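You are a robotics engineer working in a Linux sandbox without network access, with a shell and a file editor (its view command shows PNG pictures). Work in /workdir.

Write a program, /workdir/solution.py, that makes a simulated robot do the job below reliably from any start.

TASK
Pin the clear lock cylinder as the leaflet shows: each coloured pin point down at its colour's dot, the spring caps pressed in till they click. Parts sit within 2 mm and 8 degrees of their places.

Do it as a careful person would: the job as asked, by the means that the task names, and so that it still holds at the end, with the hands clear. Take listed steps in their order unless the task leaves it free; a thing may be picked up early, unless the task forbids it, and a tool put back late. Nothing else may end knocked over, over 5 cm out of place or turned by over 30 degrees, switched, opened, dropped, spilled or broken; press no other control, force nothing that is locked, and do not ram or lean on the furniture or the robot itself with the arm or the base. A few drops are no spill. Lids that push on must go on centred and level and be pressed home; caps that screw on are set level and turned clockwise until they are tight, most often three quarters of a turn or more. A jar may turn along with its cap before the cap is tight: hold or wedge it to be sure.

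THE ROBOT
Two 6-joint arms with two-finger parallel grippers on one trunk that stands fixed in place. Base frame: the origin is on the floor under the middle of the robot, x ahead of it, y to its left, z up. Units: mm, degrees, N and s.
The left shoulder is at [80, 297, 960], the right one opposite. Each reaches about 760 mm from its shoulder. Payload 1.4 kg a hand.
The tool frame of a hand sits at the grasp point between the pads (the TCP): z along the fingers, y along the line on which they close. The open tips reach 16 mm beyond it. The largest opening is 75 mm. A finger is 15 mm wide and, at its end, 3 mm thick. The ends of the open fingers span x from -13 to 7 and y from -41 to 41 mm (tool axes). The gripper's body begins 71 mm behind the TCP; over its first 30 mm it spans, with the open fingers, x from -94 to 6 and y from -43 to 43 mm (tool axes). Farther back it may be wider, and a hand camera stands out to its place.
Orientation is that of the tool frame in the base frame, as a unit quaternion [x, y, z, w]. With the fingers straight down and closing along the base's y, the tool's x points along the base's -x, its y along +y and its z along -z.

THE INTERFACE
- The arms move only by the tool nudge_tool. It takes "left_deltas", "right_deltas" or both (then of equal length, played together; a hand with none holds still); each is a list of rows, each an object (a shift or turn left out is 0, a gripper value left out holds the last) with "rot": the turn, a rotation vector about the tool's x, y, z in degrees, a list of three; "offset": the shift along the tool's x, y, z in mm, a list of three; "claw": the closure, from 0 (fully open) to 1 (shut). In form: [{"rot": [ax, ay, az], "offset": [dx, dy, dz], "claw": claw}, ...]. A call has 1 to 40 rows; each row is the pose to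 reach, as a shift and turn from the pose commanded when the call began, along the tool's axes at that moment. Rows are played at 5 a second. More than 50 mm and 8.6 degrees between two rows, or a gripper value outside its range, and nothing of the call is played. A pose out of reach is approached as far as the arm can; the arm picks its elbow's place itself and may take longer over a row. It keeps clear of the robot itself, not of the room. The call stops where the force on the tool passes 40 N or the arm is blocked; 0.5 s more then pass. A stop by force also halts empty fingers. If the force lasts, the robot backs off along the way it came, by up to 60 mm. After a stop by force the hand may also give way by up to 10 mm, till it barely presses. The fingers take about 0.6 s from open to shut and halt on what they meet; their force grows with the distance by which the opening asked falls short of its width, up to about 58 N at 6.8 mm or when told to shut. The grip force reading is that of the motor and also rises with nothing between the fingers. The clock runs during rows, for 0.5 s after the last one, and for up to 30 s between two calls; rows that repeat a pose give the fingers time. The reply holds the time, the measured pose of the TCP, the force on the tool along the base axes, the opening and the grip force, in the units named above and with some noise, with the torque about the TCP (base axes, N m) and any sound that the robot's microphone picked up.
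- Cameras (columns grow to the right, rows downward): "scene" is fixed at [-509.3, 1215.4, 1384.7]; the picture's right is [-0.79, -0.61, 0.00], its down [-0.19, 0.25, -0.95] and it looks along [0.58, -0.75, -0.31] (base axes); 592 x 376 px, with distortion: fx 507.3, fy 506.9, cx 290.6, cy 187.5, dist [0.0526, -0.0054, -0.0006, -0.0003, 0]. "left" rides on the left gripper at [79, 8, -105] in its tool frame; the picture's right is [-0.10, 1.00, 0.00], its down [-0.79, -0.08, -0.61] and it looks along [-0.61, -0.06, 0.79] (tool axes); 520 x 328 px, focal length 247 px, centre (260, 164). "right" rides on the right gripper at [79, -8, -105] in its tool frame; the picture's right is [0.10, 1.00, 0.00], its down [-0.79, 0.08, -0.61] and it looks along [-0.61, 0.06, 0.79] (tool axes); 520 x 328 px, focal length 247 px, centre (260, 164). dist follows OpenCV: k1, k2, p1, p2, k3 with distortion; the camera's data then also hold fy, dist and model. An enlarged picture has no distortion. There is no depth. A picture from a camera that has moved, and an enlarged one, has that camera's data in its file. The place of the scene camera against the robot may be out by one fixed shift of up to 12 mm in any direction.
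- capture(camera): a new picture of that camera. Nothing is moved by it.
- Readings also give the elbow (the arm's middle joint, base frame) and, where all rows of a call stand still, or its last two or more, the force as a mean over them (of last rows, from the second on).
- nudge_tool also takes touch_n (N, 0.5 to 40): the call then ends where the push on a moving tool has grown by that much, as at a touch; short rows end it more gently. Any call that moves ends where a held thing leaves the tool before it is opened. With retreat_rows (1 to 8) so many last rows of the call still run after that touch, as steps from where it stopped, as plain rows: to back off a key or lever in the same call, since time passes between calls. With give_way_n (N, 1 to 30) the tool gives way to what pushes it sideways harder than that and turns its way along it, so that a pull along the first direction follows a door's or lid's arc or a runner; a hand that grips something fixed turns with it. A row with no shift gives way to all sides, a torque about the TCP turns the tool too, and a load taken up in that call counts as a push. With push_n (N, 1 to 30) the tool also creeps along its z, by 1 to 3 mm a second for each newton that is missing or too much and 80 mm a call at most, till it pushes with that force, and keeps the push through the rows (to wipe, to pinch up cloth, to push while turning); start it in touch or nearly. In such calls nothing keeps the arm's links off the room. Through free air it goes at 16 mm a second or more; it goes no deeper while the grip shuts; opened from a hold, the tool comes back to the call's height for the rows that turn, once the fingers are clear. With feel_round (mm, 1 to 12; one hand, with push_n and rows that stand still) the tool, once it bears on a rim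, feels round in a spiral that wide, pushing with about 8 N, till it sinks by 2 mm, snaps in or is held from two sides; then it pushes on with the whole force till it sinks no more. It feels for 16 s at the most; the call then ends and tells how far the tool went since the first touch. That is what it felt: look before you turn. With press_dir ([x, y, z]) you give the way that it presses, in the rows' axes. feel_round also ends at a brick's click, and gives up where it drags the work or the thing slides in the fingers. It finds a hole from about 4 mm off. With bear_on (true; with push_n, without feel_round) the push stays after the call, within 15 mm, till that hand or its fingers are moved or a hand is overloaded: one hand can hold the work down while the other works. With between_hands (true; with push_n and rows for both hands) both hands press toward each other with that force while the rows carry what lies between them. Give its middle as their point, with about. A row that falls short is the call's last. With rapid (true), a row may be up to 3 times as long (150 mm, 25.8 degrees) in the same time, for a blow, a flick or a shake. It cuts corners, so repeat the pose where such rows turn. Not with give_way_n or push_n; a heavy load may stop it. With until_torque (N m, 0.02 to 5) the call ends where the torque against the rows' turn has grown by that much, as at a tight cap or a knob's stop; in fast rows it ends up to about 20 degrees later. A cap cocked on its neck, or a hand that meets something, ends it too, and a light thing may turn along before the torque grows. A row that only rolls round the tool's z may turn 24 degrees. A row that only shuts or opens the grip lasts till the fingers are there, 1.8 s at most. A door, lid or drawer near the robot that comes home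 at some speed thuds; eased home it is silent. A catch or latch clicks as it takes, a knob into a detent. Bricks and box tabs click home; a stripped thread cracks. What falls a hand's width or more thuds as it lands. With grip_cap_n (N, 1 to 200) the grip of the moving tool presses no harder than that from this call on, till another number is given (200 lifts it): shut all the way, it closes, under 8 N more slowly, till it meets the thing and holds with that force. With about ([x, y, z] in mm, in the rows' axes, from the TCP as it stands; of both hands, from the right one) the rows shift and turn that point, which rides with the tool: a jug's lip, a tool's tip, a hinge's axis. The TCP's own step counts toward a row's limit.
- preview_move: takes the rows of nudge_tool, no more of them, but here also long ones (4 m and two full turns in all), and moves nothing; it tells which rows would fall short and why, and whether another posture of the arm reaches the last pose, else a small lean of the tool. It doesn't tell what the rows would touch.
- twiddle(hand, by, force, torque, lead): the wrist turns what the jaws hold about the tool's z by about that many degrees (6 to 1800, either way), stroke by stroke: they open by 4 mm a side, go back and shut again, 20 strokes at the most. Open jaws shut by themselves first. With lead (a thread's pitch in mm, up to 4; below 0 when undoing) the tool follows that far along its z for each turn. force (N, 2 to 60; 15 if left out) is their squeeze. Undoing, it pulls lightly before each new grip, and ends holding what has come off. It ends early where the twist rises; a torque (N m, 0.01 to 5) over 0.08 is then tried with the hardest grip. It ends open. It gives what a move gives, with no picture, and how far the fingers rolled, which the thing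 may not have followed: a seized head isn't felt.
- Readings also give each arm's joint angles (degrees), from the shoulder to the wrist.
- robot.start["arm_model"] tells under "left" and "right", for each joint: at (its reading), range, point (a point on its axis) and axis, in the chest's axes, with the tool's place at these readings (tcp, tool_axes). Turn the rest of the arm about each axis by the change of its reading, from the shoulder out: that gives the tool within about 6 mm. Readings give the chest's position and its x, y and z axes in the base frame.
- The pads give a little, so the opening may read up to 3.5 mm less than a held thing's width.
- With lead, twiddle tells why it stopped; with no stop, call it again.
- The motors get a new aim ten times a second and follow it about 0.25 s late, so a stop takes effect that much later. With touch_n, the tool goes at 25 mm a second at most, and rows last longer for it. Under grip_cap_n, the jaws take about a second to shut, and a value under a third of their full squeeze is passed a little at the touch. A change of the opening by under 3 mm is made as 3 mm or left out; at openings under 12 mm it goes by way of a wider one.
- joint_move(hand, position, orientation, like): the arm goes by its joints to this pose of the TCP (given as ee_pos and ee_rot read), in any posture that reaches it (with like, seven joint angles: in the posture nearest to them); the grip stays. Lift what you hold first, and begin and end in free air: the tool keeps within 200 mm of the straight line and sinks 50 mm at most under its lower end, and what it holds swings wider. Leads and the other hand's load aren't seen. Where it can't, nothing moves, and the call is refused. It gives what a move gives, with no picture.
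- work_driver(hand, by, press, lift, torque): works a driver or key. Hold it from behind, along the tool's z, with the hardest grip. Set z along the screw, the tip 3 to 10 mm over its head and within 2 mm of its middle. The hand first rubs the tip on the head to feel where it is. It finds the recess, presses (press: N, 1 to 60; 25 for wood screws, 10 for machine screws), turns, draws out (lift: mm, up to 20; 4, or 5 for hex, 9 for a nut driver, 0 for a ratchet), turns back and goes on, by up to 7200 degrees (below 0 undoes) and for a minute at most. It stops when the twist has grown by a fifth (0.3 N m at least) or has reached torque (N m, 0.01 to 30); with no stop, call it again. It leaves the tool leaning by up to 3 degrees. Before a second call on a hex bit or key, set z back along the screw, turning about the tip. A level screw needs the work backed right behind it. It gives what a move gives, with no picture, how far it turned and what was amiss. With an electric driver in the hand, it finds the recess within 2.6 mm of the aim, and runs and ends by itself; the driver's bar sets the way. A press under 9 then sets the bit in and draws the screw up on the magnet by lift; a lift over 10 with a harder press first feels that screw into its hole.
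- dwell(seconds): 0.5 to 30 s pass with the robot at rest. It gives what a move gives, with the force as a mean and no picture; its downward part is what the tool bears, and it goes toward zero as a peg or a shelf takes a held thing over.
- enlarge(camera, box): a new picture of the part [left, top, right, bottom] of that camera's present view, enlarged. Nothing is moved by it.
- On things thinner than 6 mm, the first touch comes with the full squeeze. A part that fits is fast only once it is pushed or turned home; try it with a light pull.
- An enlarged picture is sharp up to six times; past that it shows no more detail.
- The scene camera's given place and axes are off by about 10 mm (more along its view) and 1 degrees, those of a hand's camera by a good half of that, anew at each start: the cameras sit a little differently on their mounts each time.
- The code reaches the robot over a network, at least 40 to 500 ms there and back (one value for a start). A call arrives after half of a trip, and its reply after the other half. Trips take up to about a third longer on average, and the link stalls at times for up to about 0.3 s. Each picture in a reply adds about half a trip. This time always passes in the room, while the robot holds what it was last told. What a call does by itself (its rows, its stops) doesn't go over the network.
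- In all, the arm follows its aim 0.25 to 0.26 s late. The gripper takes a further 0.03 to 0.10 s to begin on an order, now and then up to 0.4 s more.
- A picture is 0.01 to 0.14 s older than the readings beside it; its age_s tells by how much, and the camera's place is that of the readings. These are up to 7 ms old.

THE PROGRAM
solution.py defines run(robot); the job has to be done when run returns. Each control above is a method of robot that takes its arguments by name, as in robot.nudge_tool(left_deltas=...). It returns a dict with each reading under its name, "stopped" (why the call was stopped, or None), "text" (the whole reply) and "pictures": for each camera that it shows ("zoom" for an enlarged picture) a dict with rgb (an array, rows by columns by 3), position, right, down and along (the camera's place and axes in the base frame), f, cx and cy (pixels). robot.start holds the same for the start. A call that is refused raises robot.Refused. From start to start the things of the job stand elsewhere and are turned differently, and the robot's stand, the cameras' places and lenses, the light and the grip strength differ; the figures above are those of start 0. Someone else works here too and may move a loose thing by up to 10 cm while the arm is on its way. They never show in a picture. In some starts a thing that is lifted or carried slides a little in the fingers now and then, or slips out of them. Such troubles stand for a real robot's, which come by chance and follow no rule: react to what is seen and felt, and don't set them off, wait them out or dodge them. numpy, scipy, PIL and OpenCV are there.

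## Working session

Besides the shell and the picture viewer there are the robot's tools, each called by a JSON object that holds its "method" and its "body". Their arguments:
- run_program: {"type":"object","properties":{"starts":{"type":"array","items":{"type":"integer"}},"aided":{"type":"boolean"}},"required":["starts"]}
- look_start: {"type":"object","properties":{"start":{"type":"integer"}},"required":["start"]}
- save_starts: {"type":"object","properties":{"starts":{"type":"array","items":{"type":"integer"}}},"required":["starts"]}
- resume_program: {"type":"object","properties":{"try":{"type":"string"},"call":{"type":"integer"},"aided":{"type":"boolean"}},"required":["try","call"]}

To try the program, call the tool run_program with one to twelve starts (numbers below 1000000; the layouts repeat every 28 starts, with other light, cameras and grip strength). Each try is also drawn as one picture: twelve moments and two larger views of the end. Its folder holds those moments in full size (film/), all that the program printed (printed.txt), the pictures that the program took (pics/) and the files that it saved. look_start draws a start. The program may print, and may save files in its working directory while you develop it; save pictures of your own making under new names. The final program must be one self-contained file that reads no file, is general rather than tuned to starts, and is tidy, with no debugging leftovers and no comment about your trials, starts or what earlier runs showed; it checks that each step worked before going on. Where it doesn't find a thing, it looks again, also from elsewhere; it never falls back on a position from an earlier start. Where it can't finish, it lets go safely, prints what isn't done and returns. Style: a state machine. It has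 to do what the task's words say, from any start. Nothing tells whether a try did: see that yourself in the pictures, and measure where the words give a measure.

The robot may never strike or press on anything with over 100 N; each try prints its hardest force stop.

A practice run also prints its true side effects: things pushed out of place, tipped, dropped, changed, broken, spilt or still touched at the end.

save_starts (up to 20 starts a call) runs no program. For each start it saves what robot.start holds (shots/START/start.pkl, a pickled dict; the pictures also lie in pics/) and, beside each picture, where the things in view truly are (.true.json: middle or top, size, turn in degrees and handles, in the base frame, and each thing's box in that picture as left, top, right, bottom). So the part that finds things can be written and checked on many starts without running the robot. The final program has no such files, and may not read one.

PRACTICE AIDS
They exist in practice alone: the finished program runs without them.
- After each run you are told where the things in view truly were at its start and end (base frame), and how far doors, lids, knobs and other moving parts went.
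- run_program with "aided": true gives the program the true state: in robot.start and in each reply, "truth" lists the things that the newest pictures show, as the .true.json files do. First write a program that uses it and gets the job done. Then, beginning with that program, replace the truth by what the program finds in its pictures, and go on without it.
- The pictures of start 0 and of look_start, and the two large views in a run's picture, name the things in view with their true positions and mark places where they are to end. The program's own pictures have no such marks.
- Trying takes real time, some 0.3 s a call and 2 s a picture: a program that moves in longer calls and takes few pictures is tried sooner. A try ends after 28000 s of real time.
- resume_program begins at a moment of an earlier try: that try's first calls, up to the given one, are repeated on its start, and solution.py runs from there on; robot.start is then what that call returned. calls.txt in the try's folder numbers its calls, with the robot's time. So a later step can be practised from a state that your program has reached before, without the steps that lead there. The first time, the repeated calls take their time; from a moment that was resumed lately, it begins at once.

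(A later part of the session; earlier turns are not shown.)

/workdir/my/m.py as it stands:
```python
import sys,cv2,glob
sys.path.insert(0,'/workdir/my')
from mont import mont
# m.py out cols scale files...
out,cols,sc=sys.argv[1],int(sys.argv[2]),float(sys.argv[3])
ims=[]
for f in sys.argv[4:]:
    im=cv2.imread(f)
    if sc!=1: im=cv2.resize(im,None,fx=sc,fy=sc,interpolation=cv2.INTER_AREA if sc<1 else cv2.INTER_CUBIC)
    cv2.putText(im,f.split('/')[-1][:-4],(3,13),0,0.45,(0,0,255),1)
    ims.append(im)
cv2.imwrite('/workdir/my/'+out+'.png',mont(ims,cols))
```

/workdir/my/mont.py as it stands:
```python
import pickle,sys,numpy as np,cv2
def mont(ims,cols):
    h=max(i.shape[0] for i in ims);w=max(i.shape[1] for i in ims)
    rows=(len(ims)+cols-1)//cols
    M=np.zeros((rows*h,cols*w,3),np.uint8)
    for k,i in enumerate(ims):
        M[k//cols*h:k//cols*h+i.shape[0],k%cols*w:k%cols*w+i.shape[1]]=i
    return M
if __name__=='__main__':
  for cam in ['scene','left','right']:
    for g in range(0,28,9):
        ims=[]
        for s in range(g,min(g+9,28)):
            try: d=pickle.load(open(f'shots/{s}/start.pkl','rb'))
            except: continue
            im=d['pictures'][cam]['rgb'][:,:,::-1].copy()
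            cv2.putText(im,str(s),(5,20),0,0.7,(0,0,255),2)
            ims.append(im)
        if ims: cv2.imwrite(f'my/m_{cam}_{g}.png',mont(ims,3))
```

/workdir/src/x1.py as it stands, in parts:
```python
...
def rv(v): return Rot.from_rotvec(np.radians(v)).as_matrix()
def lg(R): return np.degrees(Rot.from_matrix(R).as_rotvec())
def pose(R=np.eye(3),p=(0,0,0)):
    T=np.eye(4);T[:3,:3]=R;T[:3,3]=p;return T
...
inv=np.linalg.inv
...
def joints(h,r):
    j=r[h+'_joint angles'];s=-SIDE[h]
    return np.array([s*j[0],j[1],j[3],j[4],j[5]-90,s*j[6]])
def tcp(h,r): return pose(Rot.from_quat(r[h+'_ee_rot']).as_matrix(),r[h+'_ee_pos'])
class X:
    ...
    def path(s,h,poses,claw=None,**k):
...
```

{"method": "run_program", "body": {"starts": [9,4], "aided": true}}

```text
start 9: the program ran to its end; ended at 290 s after 297 calls; force stops 0; side effects: none; picture: runs/007_start9/film.png
truly, at the start (base frame, mm): cylinder core middle [395.0, -204.0, 780.0], turned -90.0 degrees; giant key middle [582.0, -181.0, 780.0], turned -90.0 degrees; green key pin middle [411.0, 199.0, 763.0], turned 64.0 degrees; driver pin middle [533.0, 346.0, 750.0], turned 56.0 degrees; purple key pin middle [476.0, 163.0, 768.0], turned 42.0 degrees; driver pin middle [498.0, 250.0, 761.0], turned -150.0 degrees; orange key pin middle [472.0, 352.0, 754.0], turned -44.0 degrees; driver pin middle [506.0, 193.0, 761.0], turned 167.0 degrees; red key pin middle [380.0, 387.0, 750.0], turned 137.0 degrees; driver pin middle [563.0, 318.0, 761.0], turned 37.0 degrees; yellow key pin middle [341.0, 260.0, 762.0], turned -176.0 degrees; driver pin middle [583.0, 240.0, 761.0], turned -90.0 degrees; blue key pin middle [468.0, 222.0, 766.0], turned 74.0 degrees; driver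 pin middle [623.0, 204.0, 761.0], turned 177.0 degrees; spring cap middle [330.0, 123.0, 754.0], turned -178.0 degrees; spring cap middle [343.0, 93.0, 757.0], turned 139.0 degrees
truly, at the end (base frame, mm): cylinder core middle [395.0, -204.0, 780.0], turned -90.0 degrees; giant key middle [582.0, -181.0, 780.0], turned -90.0 degrees; green key pin middle [411.0, 199.0, 763.0], turned 64.0 degrees; driver pin middle [533.0, 346.0, 750.0], turned 56.0 degrees; purple key pin middle [476.0, 163.0, 768.0], turned 42.0 degrees; driver pin middle [498.0, 250.0, 761.0], turned -150.0 degrees; orange key pin middle [472.0, 352.0, 754.0], turned -44.0 degrees; driver pin middle [506.0, 193.0, 761.0], turned 167.0 degrees; red key pin middle [380.0, 387.0, 750.0], turned 137.0 degrees; driver pin middle [563.0, 318.0, 761.0], turned 37.0 degrees; yellow key pin middle [341.0, 260.0, 762.0], turned -176.0 degrees; driver pin middle [583.0, 240.0, 761.0], turned -90.0 degrees; blue key pin middle [468.0, 222.0, 766.0], turned 74.0 degrees; driver pin middle [623.0, 204.0, 761.0], turned 177.0 degrees; spring cap middle [330.0, 123.0, 754.0], turned -178.0 degrees; spring cap middle [343.0, 93.0, 757.0], turned 139.0 degrees
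.15  -1.71   1.8   -5.74 -19.75  -0.25] F [-6.0, -3.9, -2.6] gap 0.0 None 
232 r 227.1 at [425.6 -72.  905.8] err [ 2.11  0.93 -2.36] dq [-0.21  1.23 -1.43  0.94 40.38 -0.14] F [3.2, 1.8, 0.5] gap 0.0 None 
236 r 230.9 at [283.5  45.8 908. ] err [ 2.8  -1.42 -5.31] dq [-0.18  1.27 -0.7   0.49 30.13 -0.32] F [1.5, 2.3, 0.6] gap 0.0 None 
240 r 234.3 at [295.4  30.6 914.8] err [0.56 0.57 1.54] dq [-0.34 -0.48  0.26 -0.29 44.59  0.57] F [-0.8, -2.4, -1.0] gap 0.0 None 
244 r 237.9 at [298.7 -22.1 953. ] err [-0.   -0.36 -3.33] dq [ 0.23  0.9  -0.56  0.74 19.46 -0.25] F [1.3, 0.8, 1.3] gap 0.0 None 
248 r 242.3 at [449.7 -86.9 935.6] err [-2.66  2.94  2.45] dq [ 0.28 -0.89  0.91 -0.74 36.38 -0.47] F [-2.1, -0.5, -0.3] gap 0.0 None 
252 r 245.8 at [386.4 -92.  953.6] err [-0.59  0.34 -3.11] dq [ 0.26  0.83 -0.65  0.68  2.32 -0.31] F [1.6, 1.0, 1.0] gap 0.0 None 
256 r 249.2 at [460.9 -60.2 951.4] err [0.63 1.47 2.46] dq [  0.37  -1.07   1.18  -1.48 -20.84   0.53] F [-2.6, -1.0, -1.8] gap 0.0 None 
260 r 252.8 at [ 504.1 -169.5  923.3] err [0.33 0.28 5.55] dq [  0.23  -0.69  -0.34   0.34 -55.2   -0.3 ] F [-0.9, -0.3, 0.8] gap 0.0 None 
264 r 256.8 at [412.2  40.2 924.5] err [-0.03  2.71  3.73] dq [ 0.1  -0.7   0.45 -0.73  1.85  0.43] F [-2.6, -1.4, -0.8] gap 0.0 None 
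268 r 260.4 at [524.1  12.6 943.1] err [-1.21 -1.36  2.2 ] dq [ 0.15 -0.72  0.79 -0.23 -9.65 -0.64] F [-4.8, -2.0, -1.2] gap 0.0 None 
272 r 264.5 at [359.8  76.5 913.1] err [ 1.39 -2.54 -9.42] dq [ -0.16   1.22  -0.16   0.2  -24.51   0.43] F [2.1, 3.1, 0.1] gap 0.0 None 
276 r 267.7 at [403.   93.1 923. ] err [-0.04 -0.47  0.14] dq [-0.23 -0.91  1.98 -1.24 -9.81  0.3 ] F [-4.4, -3.3, -1.9] gap 0.0 None 
280 r 271.7 at [506.7 -84.6 908. ] err [ 5.11  0.79 -1.13] dq [  0.04  -0.64   1.27  -2.16 -18.71   0.31] F [0.0, 0.8, -0.7] gap 0.0 None 
284 r 275.1 at [ 508.9 -136.1  899.8] err [-4.69  2.28 -7.18] dq [ 0.14  0.83  0.17  0.56 15.26  0.21] F [3.2, 2.5, 1.5] gap 0.0 None 
288 r 278.9 at [405.4 -21.8 905.9] err [-1.49  0.24 -7.69] dq [-0.23  1.46 -0.88  0.82 44.41  0.45] F [2.5, 2.2, -0.1] gap 0.0 None 
292 r 283.6 at [ 429.8 -221.8  907.2] err [-2.36  0.12 -4.7 ] dq [  0.17   0.65   0.05   0.3  -41.63  -0.19] F [1.8, 0.0, -0.8] gap 0.0 None 
296 r 288.0 at [ 378.3 -299.2  945.3] err [ 3.31  0.8  -2.99] dq [-0.2  0.8 -0.2 -0.6 -0.6  0.5] F [0.6, -1.0, 0.3] gap 0.0 None 
297 r 290.4 at [ 252.9 -495.5  993.8] err [ 1.92 -4.52 -2.45] dq [-0.3  0.6  0.  -0.9 -0.1 -0.9] F [1.1, -1.1, 0.1] gap 0.0 None

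start 4: the program ran to its end; ended at 311 s after 297 calls; force stops 0; side effects: none; picture: runs/007_start4/film.png
truly, at the start (base frame, mm): cylinder core middle [461.0, -386.0, 777.0], turned 73.0 degrees; giant key middle [582.0, -331.0, 780.0], turned -90.0 degrees; green key pin middle [375.0, -1.0, 763.0], turned -20.0 degrees; driver pin middle [559.0, 158.0, 761.0], turned 39.0 degrees; purple key pin middle [440.0, 35.0, 768.0], turned -90.0 degrees; driver pin middle [493.0, 100.0, 757.0], turned 71.0 degrees; orange key pin middle [464.0, 203.0, 754.0], turned -29.0 degrees; driver pin middle [501.0, 53.0, 761.0], turned -6.0 degrees; red key pin middle [379.0, 198.0, 750.0], turned -28.0 degrees; driver pin middle [619.0, 228.0, 750.0], turned -27.0 degrees; yellow key pin middle [346.0, 120.0, 762.0], turned -136.0 degrees; driver pin middle [583.0, 90.0, 761.0], turned -90.0 degrees; blue key pin middle [440.0, 90.0, 766.0], turned -90.0 degrees; driver pin middle [612.0, 13.0, 761.0], turned 117.0 degrees; spring cap middle [378.0, -32.0, 771.0], turned -90.0 degrees; spring cap middle [348.0, -73.0, 758.0], turned 107.0 degrees
truly, at the end (base frame, mm): cylinder core middle [461.0, -386.0, 777.0], turned 73.0 degrees; giant key middle [582.0, -331.0, 780.0], turned -90.0 degrees; green key pin middle [375.0, -1.0, 763.0], turned -20.0 degrees; driver pin middle [559.0, 158.0, 761.0], turned 39.0 degrees; purple key pin middle [440.0, 35.0, 768.0], turned -90.0 degrees; driver pin middle [493.0, 100.0, 757.0], turned 71.0 degrees; orange key pin middle [464.0, 203.0, 754.0], turned -29.0 degrees; driver pin middle [501.0, 53.0, 761.0], turned -6.0 degrees; red key pin middle [379.0, 198.0, 750.0], turned -28.0 degrees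; driver pin middle [619.0, 228.0, 750.0], turned -27.0 degrees; yellow key pin middle [346.0, 120.0, 762.0], turned -136.0 degrees; driver pin middle [583.0, 90.0, 761.0], turned -90.0 degrees; blue key pin middle [440.0, 90.0, 766.0], turned -90.0 degrees; driver pin middle [612.0, 13.0, 761.0], turned 117.0 degrees; spring cap middle [378.0, -32.0, 771.0], turned -90.0 degrees; spring cap middle [348.0, -73.0, 758.0], turned 107.0 degrees
 0.0 None 
232 r 240.0 at [404.9 -49.7 906.6] err [-0.38  0.11 -6.55] dq [-0.14  1.04 -0.25  0.18 34.22  0.65] F [0.8, 1.6, 0.5] gap 0.0 None 
236 r 243.5 at [445.9 -37.  930.9] err [-1.75  0.17  0.32] dq [ 0.22 -1.36  2.33 -1.59 33.56  0.4 ] F [-2.3, -2.1, -0.7] gap 0.0 None 
240 r 247.3 at [430.1 -78.8 949.8] err [ 0.92 -0.07 -4.92] dq [ 0.11  0.97 -0.44  0.31  9.23  0.41] F [1.5, 1.4, 0.4] gap 0.0 None 
244 r 251.7 at [ 412.4 -273.7  931. ] err [ 0.99 -0.47  0.59] dq [  0.    -0.71   0.74  -0.87 -17.88   0.48] F [-1.7, 0.3, -1.4] gap 0.0 None 
248 r 256.1 at [ 450.  -343.6  915.6] err [-3.91  3.15  2.89] dq [  0.06  -0.93   1.07   0.2  -12.16  -0.42] F [-2.2, 0.9, -0.4] gap 0.0 None 
252 r 259.8 at [ 447.3 -363.1  923.6] err [-1.35  0.5  -2.82] dq [  0.3    0.02   0.4   -0.33 -20.67  -0.27] F [-1.4, 0.4, -2.1] gap 0.0 None 
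256 r 264.8 at [401.2 -62.5 935.9] err [-1.68  0.14 -5.06] dq [-0.07  0.91 -0.2   0.4   4.02 -0.44] F [2.3, 1.3, 0.7] gap 0.0 None 
260 r 271.6 at [ 411.8 -212.7  914.5] err [-0.66  0.61 -3.11] dq [  0.36   0.84  -0.45   0.5  -15.3    0.37] F [1.4, 0.1, 0.7] gap 0.0 None 
264 r 275.3 at [ 431.1 -287.9  942.7] err [-1.16  0.17  1.02] dq [  0.2   -0.54   0.39  -0.25 -22.43   0.2 ] F [-2.4, 0.3, 0.1] gap 0.0 None 
268 r 278.9 at [ 422.1 -340.8  923.1] err [-0.15 -0.09 -4.08] dq [  0.16   1.07  -0.57   0.46 -39.5    0.59] F [2.3, -0.5, 0.1] gap 0.0 None 
272 r 282.6 at [ 355.2 -426.8  946.7] err [-0.67  0.1  -7.86] dq [ -0.13   0.81   0.79  -0.59 -11.46  -0.82] F [0.5, 0.5, -1.6] gap 0.0 None 
276 r 286.8 at [ 406.6 -368.6  943.8] err [-2.81 -3.09  1.24] dq [ -0.42  -0.31   0.28   0.23 -19.79   0.46] F [-0.8, 0.0, -0.7] gap 0.0 None 
280 r 290.3 at [ 443.8 -319.1  921.3] err [-1.28 -3.01  0.37] dq [ -0.26  -0.81   1.13  -0.93 -28.08   0.43] F [-1.6, -0.4, 0.6] gap 0.0 None 
284 r 294.9 at [ 456.9 -271.3  926.7] err [-0.4  -0.35  4.35] dq [-0.25 -0.67 -0.12  0.27 50.29  0.27] F [-0.6, -0.2, -0.1] gap 0.0 None 
288 r 300.0 at [ 356.5 -288.8  925. ] err [-0.1  -1.19 -0.99] dq [ 0.01  0.68 -0.57  0.71 -9.4  -0.71] F [1.1, 0.0, -0.3] gap 0.0 None 
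292 r 304.2 at [ 308.7 -460.3  911.8] err [ 1.36 -4.83  5.62] dq [ -0.28  -0.8   -0.41  -0.26 -40.38  -0.02] F [-0.4, 1.1, 0.4] gap 0.0 None 
296 r 308.4 at [ 374.6 -301.5  948.2] err [-0.39 -1.5  -0.09] dq [-0.5 -0.3  0.4 -0.4 -0.6 -0.6] F [-1.4, 0.5, -0.3] gap 0.0 None 
297 r 310.9 at [ 252.  -491.1  992.6] err [ 1.02 -0.12 -3.65] dq [ 0.2  0.5  0.3 -0.5  0.  -0.3] F [1.0, 0.3, 0.1] gap 0.0 None
```

```bash
cd /workdir; ls runs; head -5 runs/007*/printed.txt; df -h . | tail -1; du -sh runs/*
```

```text
002_start1
004_start3
005_start3
006_start3
007_start4
007_start9
==> runs/007_start4/printed.txt <==
1 l 2.2 at [250.4 491.  996.3] err [-0.58  0.02  0.05] dq [-0.2  0.8 -0.7  0.9  0.4  0.7] F [0.4, 1.6, 0.8] gap 0.0 None 
2 r 5.3 at [ 250.6 -492.   998.4] err [-0.38 -1.02  2.15] dq [-0.1  0.6 -1.1  1.   0.2  0.1] F [0.8, 0.5, 0.7] gap 0.0 None 
dict_keys(['stopped', 'text', 'taken', 'truth', 'pictures'])
4 l 8.0 at [372.3 299.  950.6] err [-2.69 -1.    2.31] dq [-0.2 -0.5  0.1  0.6  0.1 -0.3] F [0.2, -0.2, 0.7] gap 0.0 None 
5 l 10.8 at [454.  130.8 914.9] err [-0.34 -1.37  1.6 ] dq [-0.01 -0.59  0.63 -0.62 -0.29 -0.7 ] F [-2.4, 0.9, -0.6] gap 0.0 None 

==> runs/007_start9/printed.txt <==
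1 l 2.2 at [250.1 491.9 994.9] err [-0.88  0.92 -1.35] dq [-0.   0.5 -0.2  0.3  0.5 -0.3] F [2.4, 1.5, 0.5] gap 0.0 None 
2 r 5.8 at [ 250.8 -491.1  994.5] err [-0.18 -0.12 -1.75] dq [ 0.2  0.9 -0.6  0.6  0.5  0.3] F [1.3, -2.0, 1.2] gap 0.0 None 
dict_keys(['stopped', 'text', 'taken', 'truth', 'pictures'])
4 l 8.4 at [374.  298.  950.8] err [-0.99 -2.    2.51] dq [-0.1 -0.4 -0.1  0.4 -0.5  0.4] F [-0.6, 0.8, 0.9] gap 0.0 None 
5 l 10.8 at [319.4 227.8 958.9] err [ 1.91  1.87 -0.45] dq [ 0.28  0.79 -0.65  0.34  0.45 -0.32] F [0.4, 0.2, 1.0] gap 0.0 None 
/dev/vda        252G  1.8G   80G   3% /
856K	runs/002_start1
8.1M	runs/004_start3
6.8M	runs/005_start3
14M	runs/006_start3
116M	runs/007_start4
117M	runs/007_start9
```

```bash
cd /workdir; sed -i 's/j\[5\]-90,s\*j\[6\]/-s*(j[5]-90),s*j[6]/' src/x1.py; ls -la --time-style=full-iso runs/007_start*/log.pkl runs/007_start*/solution.py; python3 my/m.py a 4 0.9 $(ls runs/007_start9/pics/*_left.png | sed -n '2p;8p;14p;20p;26p;32p') $(ls runs/007_start9/pics/*_right.png | sed -n '2p;8p;14p;20p;26p;32p')  $(ls runs/007_start9/pics/*_zoom.png | sed -n '40p;46p;52p;66p')
```

```text
-rw-r--r-- 1 agent agent 77178462 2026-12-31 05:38:16.948074634 +0000 runs/007_start4/log.pkl
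-rw-r--r-- 1 agent agent     5155 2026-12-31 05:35:07.088388338 +0000 runs/007_start4/solution.py
-rw-r--r-- 1 agent agent 77180473 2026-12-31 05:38:08.572074328 +0000 runs/007_start9/log.pkl
-rw-r--r-- 1 agent agent     5155 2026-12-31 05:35:07.059214800 +0000 runs/007_start9/solution.py
```

View /workdir/my/a.png

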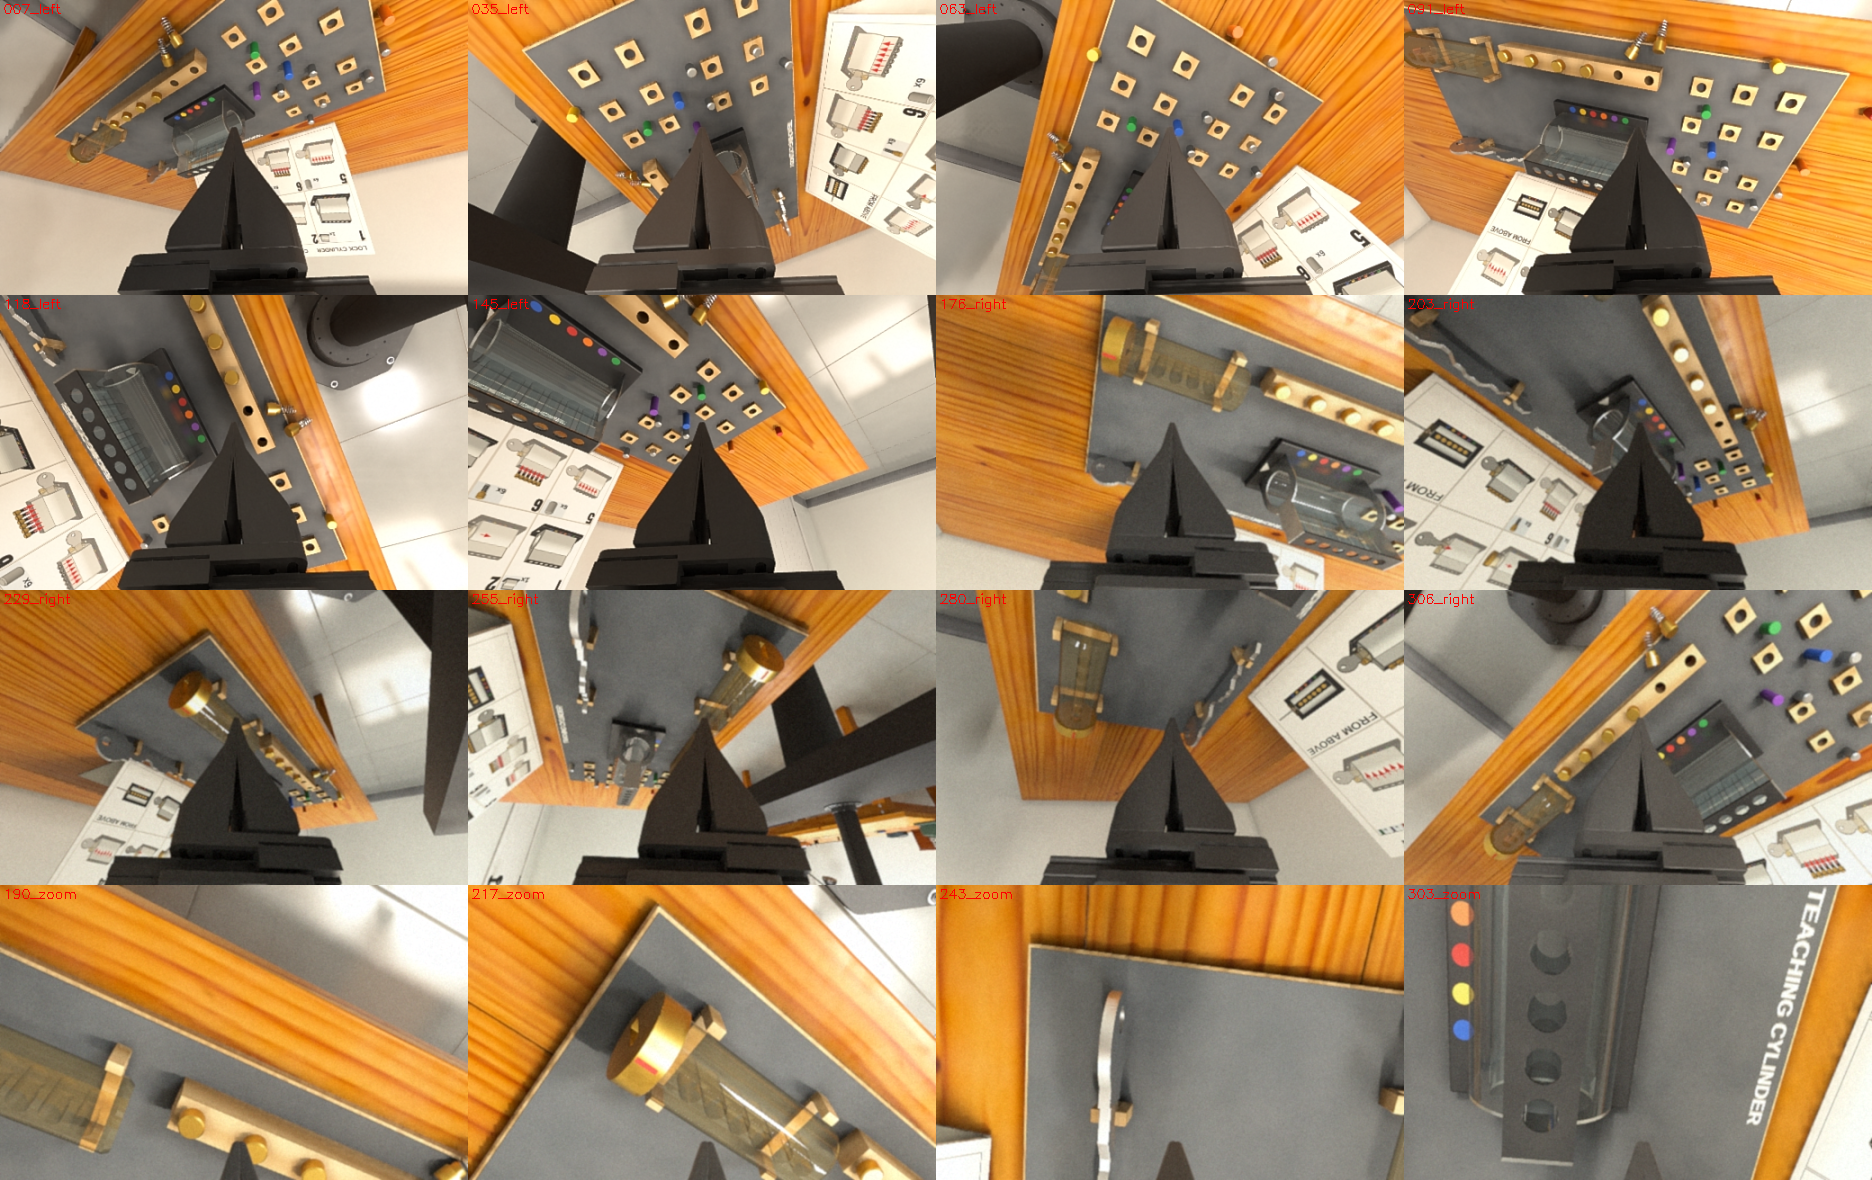

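```bash
cd /workdir; cat > my/rough.py <<'E'
exec(open('src/x1.py').read())
import json
from scipy.optimize import least_squares
J={k:json.load(open(f'runs/004_start3/pics/00{k}_zoom.json')) for k in (6,7,8,9)}
off={6:(1184,380),7:(0,760),8:(592,760),9:(1184,760)}
def ray(k,u,v): j=J[k];return np.array([(u-off[k][0]-j['cx'])/j['f'],(v-off[k][1]-j['cy'])/j['f'],1])
R0=np.array([J[9][a] for a in ('right','down','along')]).T;c0=np.array(J[9]['position'])-[550,-150,740]
obs=[((1381,794),(83,185)),((1303,825),(83,240)),((1218,858),(83,295)),((1455,823),(25,185)),((1378,856),(25,240)),((1292,892),(25,295)),((1417,949),(-60,295)),((1668,904),(-118,185)),((1513,992),(-118,295))]
def res(p):
    R=rv(p[:3])@R0;c=c0+p[3:];r=[]
    for uv,xy in obs:
        d=R.T@(np.r_[xy,19]-c);r+=list((d/d[2]-ray(9,*uv))[:2]*1500)
    d=R.T@(np.r_[-122,76,49]-c);r+=list((d/d[2]-ray(8,827,923))[:2]*1500)
    return np.r_[r,p[3:]/10]
s=least_squares(res,np.zeros(6));print(s.x,s.fun);R=rv(s.x[:3])@R0;c=c0+s.x[3:]
def on(k,u,v,ax,val): d=R@ray(k,u,v);return c+d*(val-c[ax])/d[ax]
print('mat corner',on(9,1513,1090,2,11),'board',on(9,1513,1097,2,10),on(7,553,1018,2,10))
b=on(6,1447,747,2,11);print('base',b,on(6,1296,694,2,11),on(6,1628,657,2,11));t=on(6,1448,728,0,b[0]);print(t)
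for uv in [(1478,701),(1500,690),(1521,680),(1542,671),(1561,661),(1581,652),(1340,672),(1443,707),(1589,638)]: print(on(6,*uv,2,t[2]))
e=on(6,1443,707,2,t[2])
for uv in [(1371,480),(1413,491),(1388,582),(1390,670),(1351,615),(1428,637),(1371,561),(1413,572)]: print('end',on(6,*uv,1,e[1]))
z=on(6,1413,491,1,e[1])[2]
for uv in [(1565,439),(1415,474),(1438,467),(1460,460),(1482,454),(1503,447),(1524,441)]: print('top',on(6,*uv,2,z))
b=on(8,718,1041,2,11);t=on(8,717,985,1,b[1]);print('rack',b,t)
for uv in [(768,1000),(1074,835),(764,981),(884,918),(937,889)]: print(on(8,*uv,2,t[2]))
for uv,uv2 in [((353,1006),(358,955)),((460,1032),(469,980)),((372,1083),(378,1029))]:
    b=on(7,*uv,2,11);print('post',b,on(7,*uv2,1,b[1]))
b=on(7,68,958,2,11);print('keypost',b,on(7,72,907,1,b[1]))
E
python3 my/rough.py
```

```text
[-0.44  0.47  0.85  8.57  2.87 -1.65] [-0.34  0.42  0.03 -0.3  -0.35 -0.04  0.48 -0.19  0.2  -0.19  0.74  0.24 -0.47 -0.27  2.08  0.11 -1.07  0.23 -1.28 -0.03  0.86  0.29 -0.17]
mat corner [-159.95  339.49   11.  ] board [-162.17  341.89   10.  ] [-162.31 -292.1    10.  ]
base [-53.67 116.55  11.  ] [ 45.44 116.34  11.  ] [-54.08 -43.21  11.  ]
[-53.67 116.16  20.82]
[-44.23  79.93  20.82]
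[-43.87  61.07  20.82]
[-43.91  43.04  20.82]
[-44.77  25.63  20.82]
[-44.04   7.26  20.82]
[-44.52 -10.8   20.82]
[32.52 96.76 20.82]
[-35.95  97.55  20.82]
[-35.86 -31.42  20.82]
end [ 12.15  97.55 127.81]
end [-14.43  97.55 127.34]
end [ 0.42 97.55 77.64]
end [-1.68 97.55 31.3 ]
end [24.56 97.55 54.35]
end [-25.57  97.55  55.09]
end [11.61 97.55 86.11]
end [-15.36  97.55  86.43]
top [-10.47 -36.75 127.34]
top [  4.3   73.   127.34]
top [  4.13  54.79 127.34]
top [  4.34  36.37 127.34]
top [  3.32  19.02 127.34]
top [  3.91  -0.14 127.34]
top [  3.24 -18.14 127.34]
rack [-106.7   122.24   11.  ] [-105.16  122.24   33.53]
[-127.12  120.78   33.53]
[-128.52 -119.6    33.53]
[-116.21  107.45   33.53]
[-116.83   23.01   33.53]
[-116.44  -19.69   33.53]
post [ -79.97 -238.68   11.  ] [ -79.9  -238.68   38.06]
post [-137.34 -237.61   11.  ] [-138.75 -237.61   38.12]
post [-136.71 -143.31   11.  ] [-136.86 -143.31   37.27]
keypost [  72.04 -208.87   11.  ] [  71.29 -208.87   39.78]
```

```bash
cd /workdir; cat > my/ba.py <<'E'
exec(open('/workdir/src/x1.py').read())
from scipy.ndimage import map_coordinates, gaussian_filter
import sys;sys.path.insert(0,'/workdir/my')
from mont import mont
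G=dict(mx0=-160,mx1=160,my0=-290,my1=340,hz=19,hw=12,hr=7,hx0=-118,hx1=-60,hx2=25,rx=-122,rw=12,ry0=-110,ry1=135,rz=38,rr=7,rh=118,
 bx=50,by0=-41,by1=119,bz=21,cx=0,dx=-42,dy=81,dp=18,dr=5.5,ey0=-30,ey1=100,cz=55,ri=23,ro=34,tw=13,tz=127,oy=81,op=18,orr=7,ty0=-30,ty1=100,tt=2,ew=13,
 px0=-133,px1=-77,py0=-240,py1=-146,pz=38,pwx=3,pwy=4,kx=82,kdx=6,ky0=-100,ky1=-212,kz=39,kwx=3,kwy=4,bo=2,tx=-190)
MZ=10.8
def model(g):
    P=[];Tn=[];N1=[];N2=[];tag=[];boxes=[]
    def seg(a,b,n1,n2,n,t):
        a=np.array(a,float);b=np.array(b,float)
        for s in (np.arange(n)+1)/(n+1): P.append(a+(b-a)*s);Tn.append((b-a)/np.linalg.norm(b-a));N1.append(n1);N2.append(n2);tag.append(t)
    def box(x0,x1,y0,y1,z0,z1,nx,ny,nz,t,bottom=True):
        C=[(x0,y0),(x1,y0),(x1,y1),(x0,y1)];Nn=[(0,-1,0),(1,0,0),(0,1,0),(-1,0,0)]
        for i in range(4):
            a,b=C[i],C[(i+1)%4];n=[nx,ny][i%2]
            seg((*a,z1),(*b,z1),(0,0,1),Nn[i],n,t)
            if bottom: seg((*a,z0),(*b,z0),Nn[i],Nn[i],n,t+'b')
            if nz: seg((*a,z0),(*a,z1),Nn[i-1],Nn[i],nz,t+'v')
        if nz: boxes.append((x0,y0,z0,x1,y1,z1))
    def circ(c,r,u,v,n,t,a0=0,a1=360):
        u=np.array(u,float);v=np.array(v,float);w=np.cross(u,v)
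        for a in np.radians(a0+(a1-a0)*(np.arange(n)+.5)/n): P.append(c+r*(u*np.cos(a)+v*np.sin(a)));Tn.append(v*np.cos(a)-u*np.sin(a));N1.append(w);N2.append(w);tag.append(t)
    ex,ey,ez=np.eye(3)
    box(g['mx0'],g['mx1'],g['my0'],g['my1'],0,MZ,25,45,0,'mat',False)
    for x in (g['hx0'],g['hx1'],g['hx2'],83):
        for y in (185,240,295):
            box(x-g['hw'],x+g['hw'],y-g['hw'],y+g['hw'],MZ,g['hz'],3,3,1,'hold',False);circ((x,y,g['hz']),g['hr'],ex,ey,12,'holdh')
    box(g['rx']-g['rw'],g['rx']+g['rw'],g['ry0'],g['ry1'],MZ,g['rz'],4,30,4,'rack',False)
    for k in range(6): circ((g['rx'],g['rh']-42*k,g['rz']),g['rr'],ex,ey,12,'rackh')
    cx=g['cx']
    box(cx-g['bx'],cx+g['bx'],g['by0'],g['by1'],MZ,g['bz'],12,20,1,'base',False)
    for k in range(6):
        circ((g['dx'],g['dy']-g['dp']*k,g['bz']),g['dr'],ex,ey,12,'dot')
        circ((cx,g['oy']-g['op']*k,g['tz']),g['orr'],ex,ey,16,'hole')
    box(cx-g['tw'],cx+g['tw'],g['ty0'],g['ty1'],0,g['tz'],5,25,0,'top',False)
    for y,s in ((g['ey0'],-1),(g['ey1'],1)):
        circ((cx,y,g['cz']),g['ri'],ez,ex*s,30,'ri')
        for a in (30,270): circ((cx,y,g['cz']),g['ro'],ez,ex*s,6,'ro',a,a+60)
        for t in (-1,1):
            seg((cx+t*g['ew'],y,90),(cx+t*g['ew'],y,125),ey*s,ey*s,7,'col')
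            seg((cx+t*g['ro'],y,21),(cx+t*g['ro'],y,55),ey*s,ey*s,6,'side')
    boxes+=[(cx-12,g['ey0']+1,60,cx+12,g['ey1']-1,g['tz']-1),(cx-27,g['ey0']+1,25,cx+27,g['ey1']-1,75)]
    for x in (g['px0'],g['px1']):
        for y in (g['py0'],g['py1']): box(x-g['pwx'],x+g['pwx'],y-g['pwy'],y+g['pwy'],MZ+6,g['pz'],1,1,4,'post',False)
    for x in (g['kx']-g['kdx'],g['kx']+g['kdx']):
        for y in (g['ky0'],g['ky1']): box(x-g['kwx'],x+g['kwx'],y-g['kwy'],y+g['kwy'],MZ+4,g['kz'],1,1,4,'kpost',False)
    boxes+=[(80,-280,13,84,-90,35)]
    return np.array(P),np.array(Tn),np.array(N1,float),np.array(N2,float),np.array(tag),np.array(boxes)
class Pic:
    def __init__(s,d):
        s.rgb=d['rgb'];s.f,s.c=d['f'],np.array([d['cx'],d['cy']])-0.5
        s.T0=pose(Rot.from_matrix(np.array([d['right'],d['down'],d['along']]).T).as_matrix(),d['position'])
    def proj(s,T,P):
        d=(P-T[:3,3])@T[:3,:3];return d[:,:2]/np.maximum(d[:,2:],1)*s.f+s.c
    def free(s,uv,m=3):
        n=(uv-s.c)/s.f*247+[260,164]
        grip=((n[:,1]>125)&(np.abs(n[:,0]-260)<25+(n[:,1]-125)*0.62))|(n[:,1]>265)
        return ~grip&(uv>m).all(1)&(uv<np.array([519,327])-m).all(1)
def samp(im,uv):
    sh=uv.shape[:-1];uv=uv.reshape(-1,2)
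    if im.ndim==2: return map_coordinates(im,uv.T[::-1],order=1,mode='nearest').reshape(sh)
    return np.stack([map_coordinates(im[...,k],uv.T[::-1],order=1,mode='nearest').reshape(sh) for k in range(3)],-1)
def step(T,d): return T@pose(rv(d[3:]),d[:3])
def visible(M,c):
    P,Tn,N1,N2,tag,B=M;d=c-P
    v=((d*N1).sum(1)>0)|((d*N2).sum(1)>0)
    with np.errstate(divide='ignore',invalid='ignore'):
        a=(B[None,:,:3]+.2-P[:,None])/d[:,None];b=(B[None,:,3:]-.2-P[:,None])/d[:,None]
    lo=np.minimum(a,b).max(2);hi=np.maximum(a,b).min(2)
    return v&~((lo<hi)&(hi>0)&(lo<1)).any(1)
def match(pic,T,M,L):
    P,Tn=M[:2];uv=pic.proj(T,P);I=np.where(visible(M,T[:3,3])&pic.free(uv))[0]
    uv=uv[I];t=pic.proj(T,P[I]+Tn[I]*.1)-uv;t/=np.linalg.norm(t,axis=1)[:,None];n=t[:,::-1]*[1,-1]
    s=np.arange(-L-1.5,L+1.6,0.5)
    im=cv2.GaussianBlur(pic.rgb.astype(np.float32),(0,0),0.7)
    v=sum(samp(im,uv[:,None]+n[:,None]*s[None,:,None]+t[:,None]*k) for k in (-1,0,1))/3
    g=np.linalg.norm(v[:,2:]-v[:,:-2],axis=2);s=s[1:-1]
    pk=(g[:,1:-1]>=g[:,:-2])&(g[:,1:-1]>g[:,2:])
    sc=np.sqrt(g[:,1:-1])*pk*np.exp(-.5*(s[1:-1]/(L*.7))**2)
    j=sc.argmax(1)+1;r=np.arange(len(j));a,b,c=g[r,j-1],g[r,j],g[r,j+1]
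    o=s[j]+.25*(a-c)/np.minimum(a-2*b+c,-1e-6);k=(sc.max(1)>0)&(b>6)
    return I[k],(uv+n*o[:,None])[k],n[k],np.minimum(b[k]/25,1)
def regions():
    X,Y=np.meshgrid(np.arange(-182,200,5.),np.arange(-330,380,5.));P=np.c_[X.ravel(),Y.ravel(),X.ravel()*0+11]
    w=(np.abs(P[:,0])>160)|(P[:,1]>340)|(P[:,1]<-290)
    for x in (-118,-60,25,83):
        for y in (185,240,295):
            k=(np.abs(P[:,:2]-(x,y))<12).all(1);P[k,2]=17;w|=k&(np.hypot(*(P[:,:2]-(x,y)).T)>5)
    k=(np.abs(P[:,0]+122)<14)&(np.abs(P[:,1]-13)<122);P[k,2]=28;w|=k
    return P,w.astype(float)
RP,RW=regions()
def coarse(pic,T):
    f=pic.rgb.astype(np.float32);F=(f[...,0]-f[...,2])/(f.sum(2)+30)
    m=np.percentile(F,15);F=np.clip((F-m-.04)/.08,0,1)
    T0=T
    for sg in (12,8,5,3,2):
        B=cv2.GaussianBlur(F,(0,0),sg);W=gaussian_filter(RW.reshape(-1,77),sg*1.2/5,mode='nearest').ravel()
        for it in range(6):
            uv=pic.proj(T,RP);k=pic.free(uv);r=samp(B,uv[k])-W[k]
            J=np.array([(samp(B,pic.proj(step(T,e*.2),RP[k]))-W[k]-r)/.2 for e in np.eye(6)]).T
            w=1/(1+(r/.25)**2);D=inv(T0)@T;x=np.r_[D[:3,3],lg(D[:3,:3])];Lm=np.diag([1/15**2]*3+[1/6**2]*3)*1
            T=step(T,-np.linalg.solve(J.T@(J*w[:,None])+Lm,J.T@(w*r)+Lm@x))
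    return T
def lin(pics,T,M,L):
    out=[]
    for pic in pics:
        I,uv,n,w=match(pic,T,M,L*(pic.f/247)**.7);f=lambda T,P=M[0],pic=pic,I=I,uv=uv,n=n:((pic.proj(T,P[I])-uv)*n).sum(1)
        r=f(T);J=np.array([(f(step(T,e*.01))-r)/.01 for e in np.eye(6)]).T
        out.append((r,J,w/(1+(r/(L*.25*(pic.f/247)**.7))**2)**2,f,I))
    return out
def refine(pics,T,M,Ls=(5,4,3,2,2)):
    for L in Ls:
        o=lin(pics,T,M,L);r,J,w=[np.concatenate([a[i] for a in o]) for i in range(3)]
        H=J.T@(J*w[:,None])+np.eye(6)*.05
        T=step(T,-np.linalg.solve(H,J.T@(w*r)))
    return T,(np.abs(r)<.7).mean(),len(r),H
def draw(pic,T,M,sc=2):
    im=cv2.resize(pic.rgb[...,::-1],None,fx=sc,fy=sc,interpolation=cv2.INTER_CUBIC);uv=pic.proj(T,M[0]);k=visible(M,T[:3,3])&pic.free(uv)
    for u in uv[k]: cv2.circle(im,tuple(np.round((u+.5)*sc-.5).astype(int)),1,(0,255,0),-1)
    return im
def load(run,org):
    st,log=pickle.load(open(f'/workdir/runs/{run}/log.pkl','rb'));V=[]
    for i,(name,k,r,cmd,dt) in enumerate(log):
        if name=='capture' and k['camera']!='scene':
            h=k['camera'];pics=[Pic(r['pictures'][h]),Pic(log[i+1][2]['pictures']['zoom'])]
            V.append(dict(h=h,pics=pics,T=pose(p=-np.array(org))@pics[0].T0,before={a:b for a,b in log[i-1][2].items() if a!='truth'},after=log[i+2][2],cmd=cmd[h],run=run,org=org))
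    return V
if __name__=='__main__':
    V=load('007_start9',(500,0,740))+load('007_start4',(500,-150,740));M=model(G)
    for v in V:
        T0=v['T'];v['T'],v['q'],n,_=refine(v['pics'][:1],coarse(v['pics'][0],v['T']),M)
    print(np.array([v['q'] for v in V]))
    print(np.array([np.linalg.norm(v['pics'][0].T0[:3,3]-v['pics'][1].T0[:3,3]) for v in V]))
    pickle.dump([v['T'] for v in V],open('/workdir/my/T.pkl','wb'))
    cv2.imwrite('/workdir/my/a.png',mont([draw(V[i]['pics'][0],V[i]['T'],M) for i in (18,24,37,49)],2))
E
time python3 my/ba.py
```

```text
[0.43 0.42 0.41 0.49 0.41 0.42 0.51 0.43 0.37 0.42 0.39 0.45 0.47 0.39 0.41 0.43 0.41 0.45 0.41 0.35 0.39 0.39 0.45 0.44 0.52 0.49 0.35 0.51 0.38 0.45 0.42 0.48 0.52 0.42 0.33 0.44 0.41 0.37 0.36
 0.46 0.43 0.39 0.37 0.43 0.43 0.45 0.46 0.39 0.43 0.41 0.45 0.58 0.58 0.34 0.46 0.41 0.37 0.37 0.35 0.41 0.46 0.5  0.53 0.49 0.44 0.48 0.3  0.45 0.47 0.59 0.34 0.48 0.33 0.43 0.55 0.44 0.5  0.56
 0.52 0.6  0.38 0.46 0.43 0.4  0.46 0.42 0.5  0.43 0.33 0.47 0.35 0.42 0.45 0.49 0.41 0.42 0.46 0.37 0.52 0.55 0.47 0.52 0.57 0.44 0.36 0.45 0.48 0.48 0.37 0.39 0.43 0.41 0.4  0.38 0.43 0.54 0.4
 0.51 0.45 0.51 0.53 0.49 0.61 0.4  0.46 0.58 0.52 0.36 0.43 0.35 0.41 0.39 0.57 0.47 0.45 0.45 0.44 0.47 0.47 0.64 0.5  0.43 0.47 0.53]
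[0.   0.   0.   0.   0.   0.   0.   0.   0.   0.   0.   0.   0.   0.   0.   0.   0.1  0.   0.   0.   0.   0.   0.   0.   0.   0.   0.   0.   0.   0.   0.   0.   0.   0.   0.   0.   0.   0.   0.
 0.   0.   0.   0.   0.   0.1  0.   0.   0.   0.1  0.   0.   0.17 0.1  0.   0.   0.9  0.1  0.   0.1  0.1  0.   0.   0.1  0.   0.   0.   0.   0.   0.   0.   0.   0.   0.   0.1  0.   0.1  0.   0.
 0.   0.   0.   0.   0.1  0.   0.   0.   0.   0.   0.   0.   0.   0.   0.   0.1  0.   0.1  0.   0.   0.   0.1  0.   0.1  0.1  0.   0.1  0.   0.   0.   0.   0.   0.   0.   0.   0.   0.   0.   0.
 0.   0.   0.   0.   0.   0.1  0.1  0.1  0.   0.1  0.   0.   0.1  0.   0.   0.14 0.1  0.1  0.   0.1  0.   0.   0.   0.   0.   0.   0.1 ]
real	0m25.557s
user	0m24.593s
sys	0m1.090s
```

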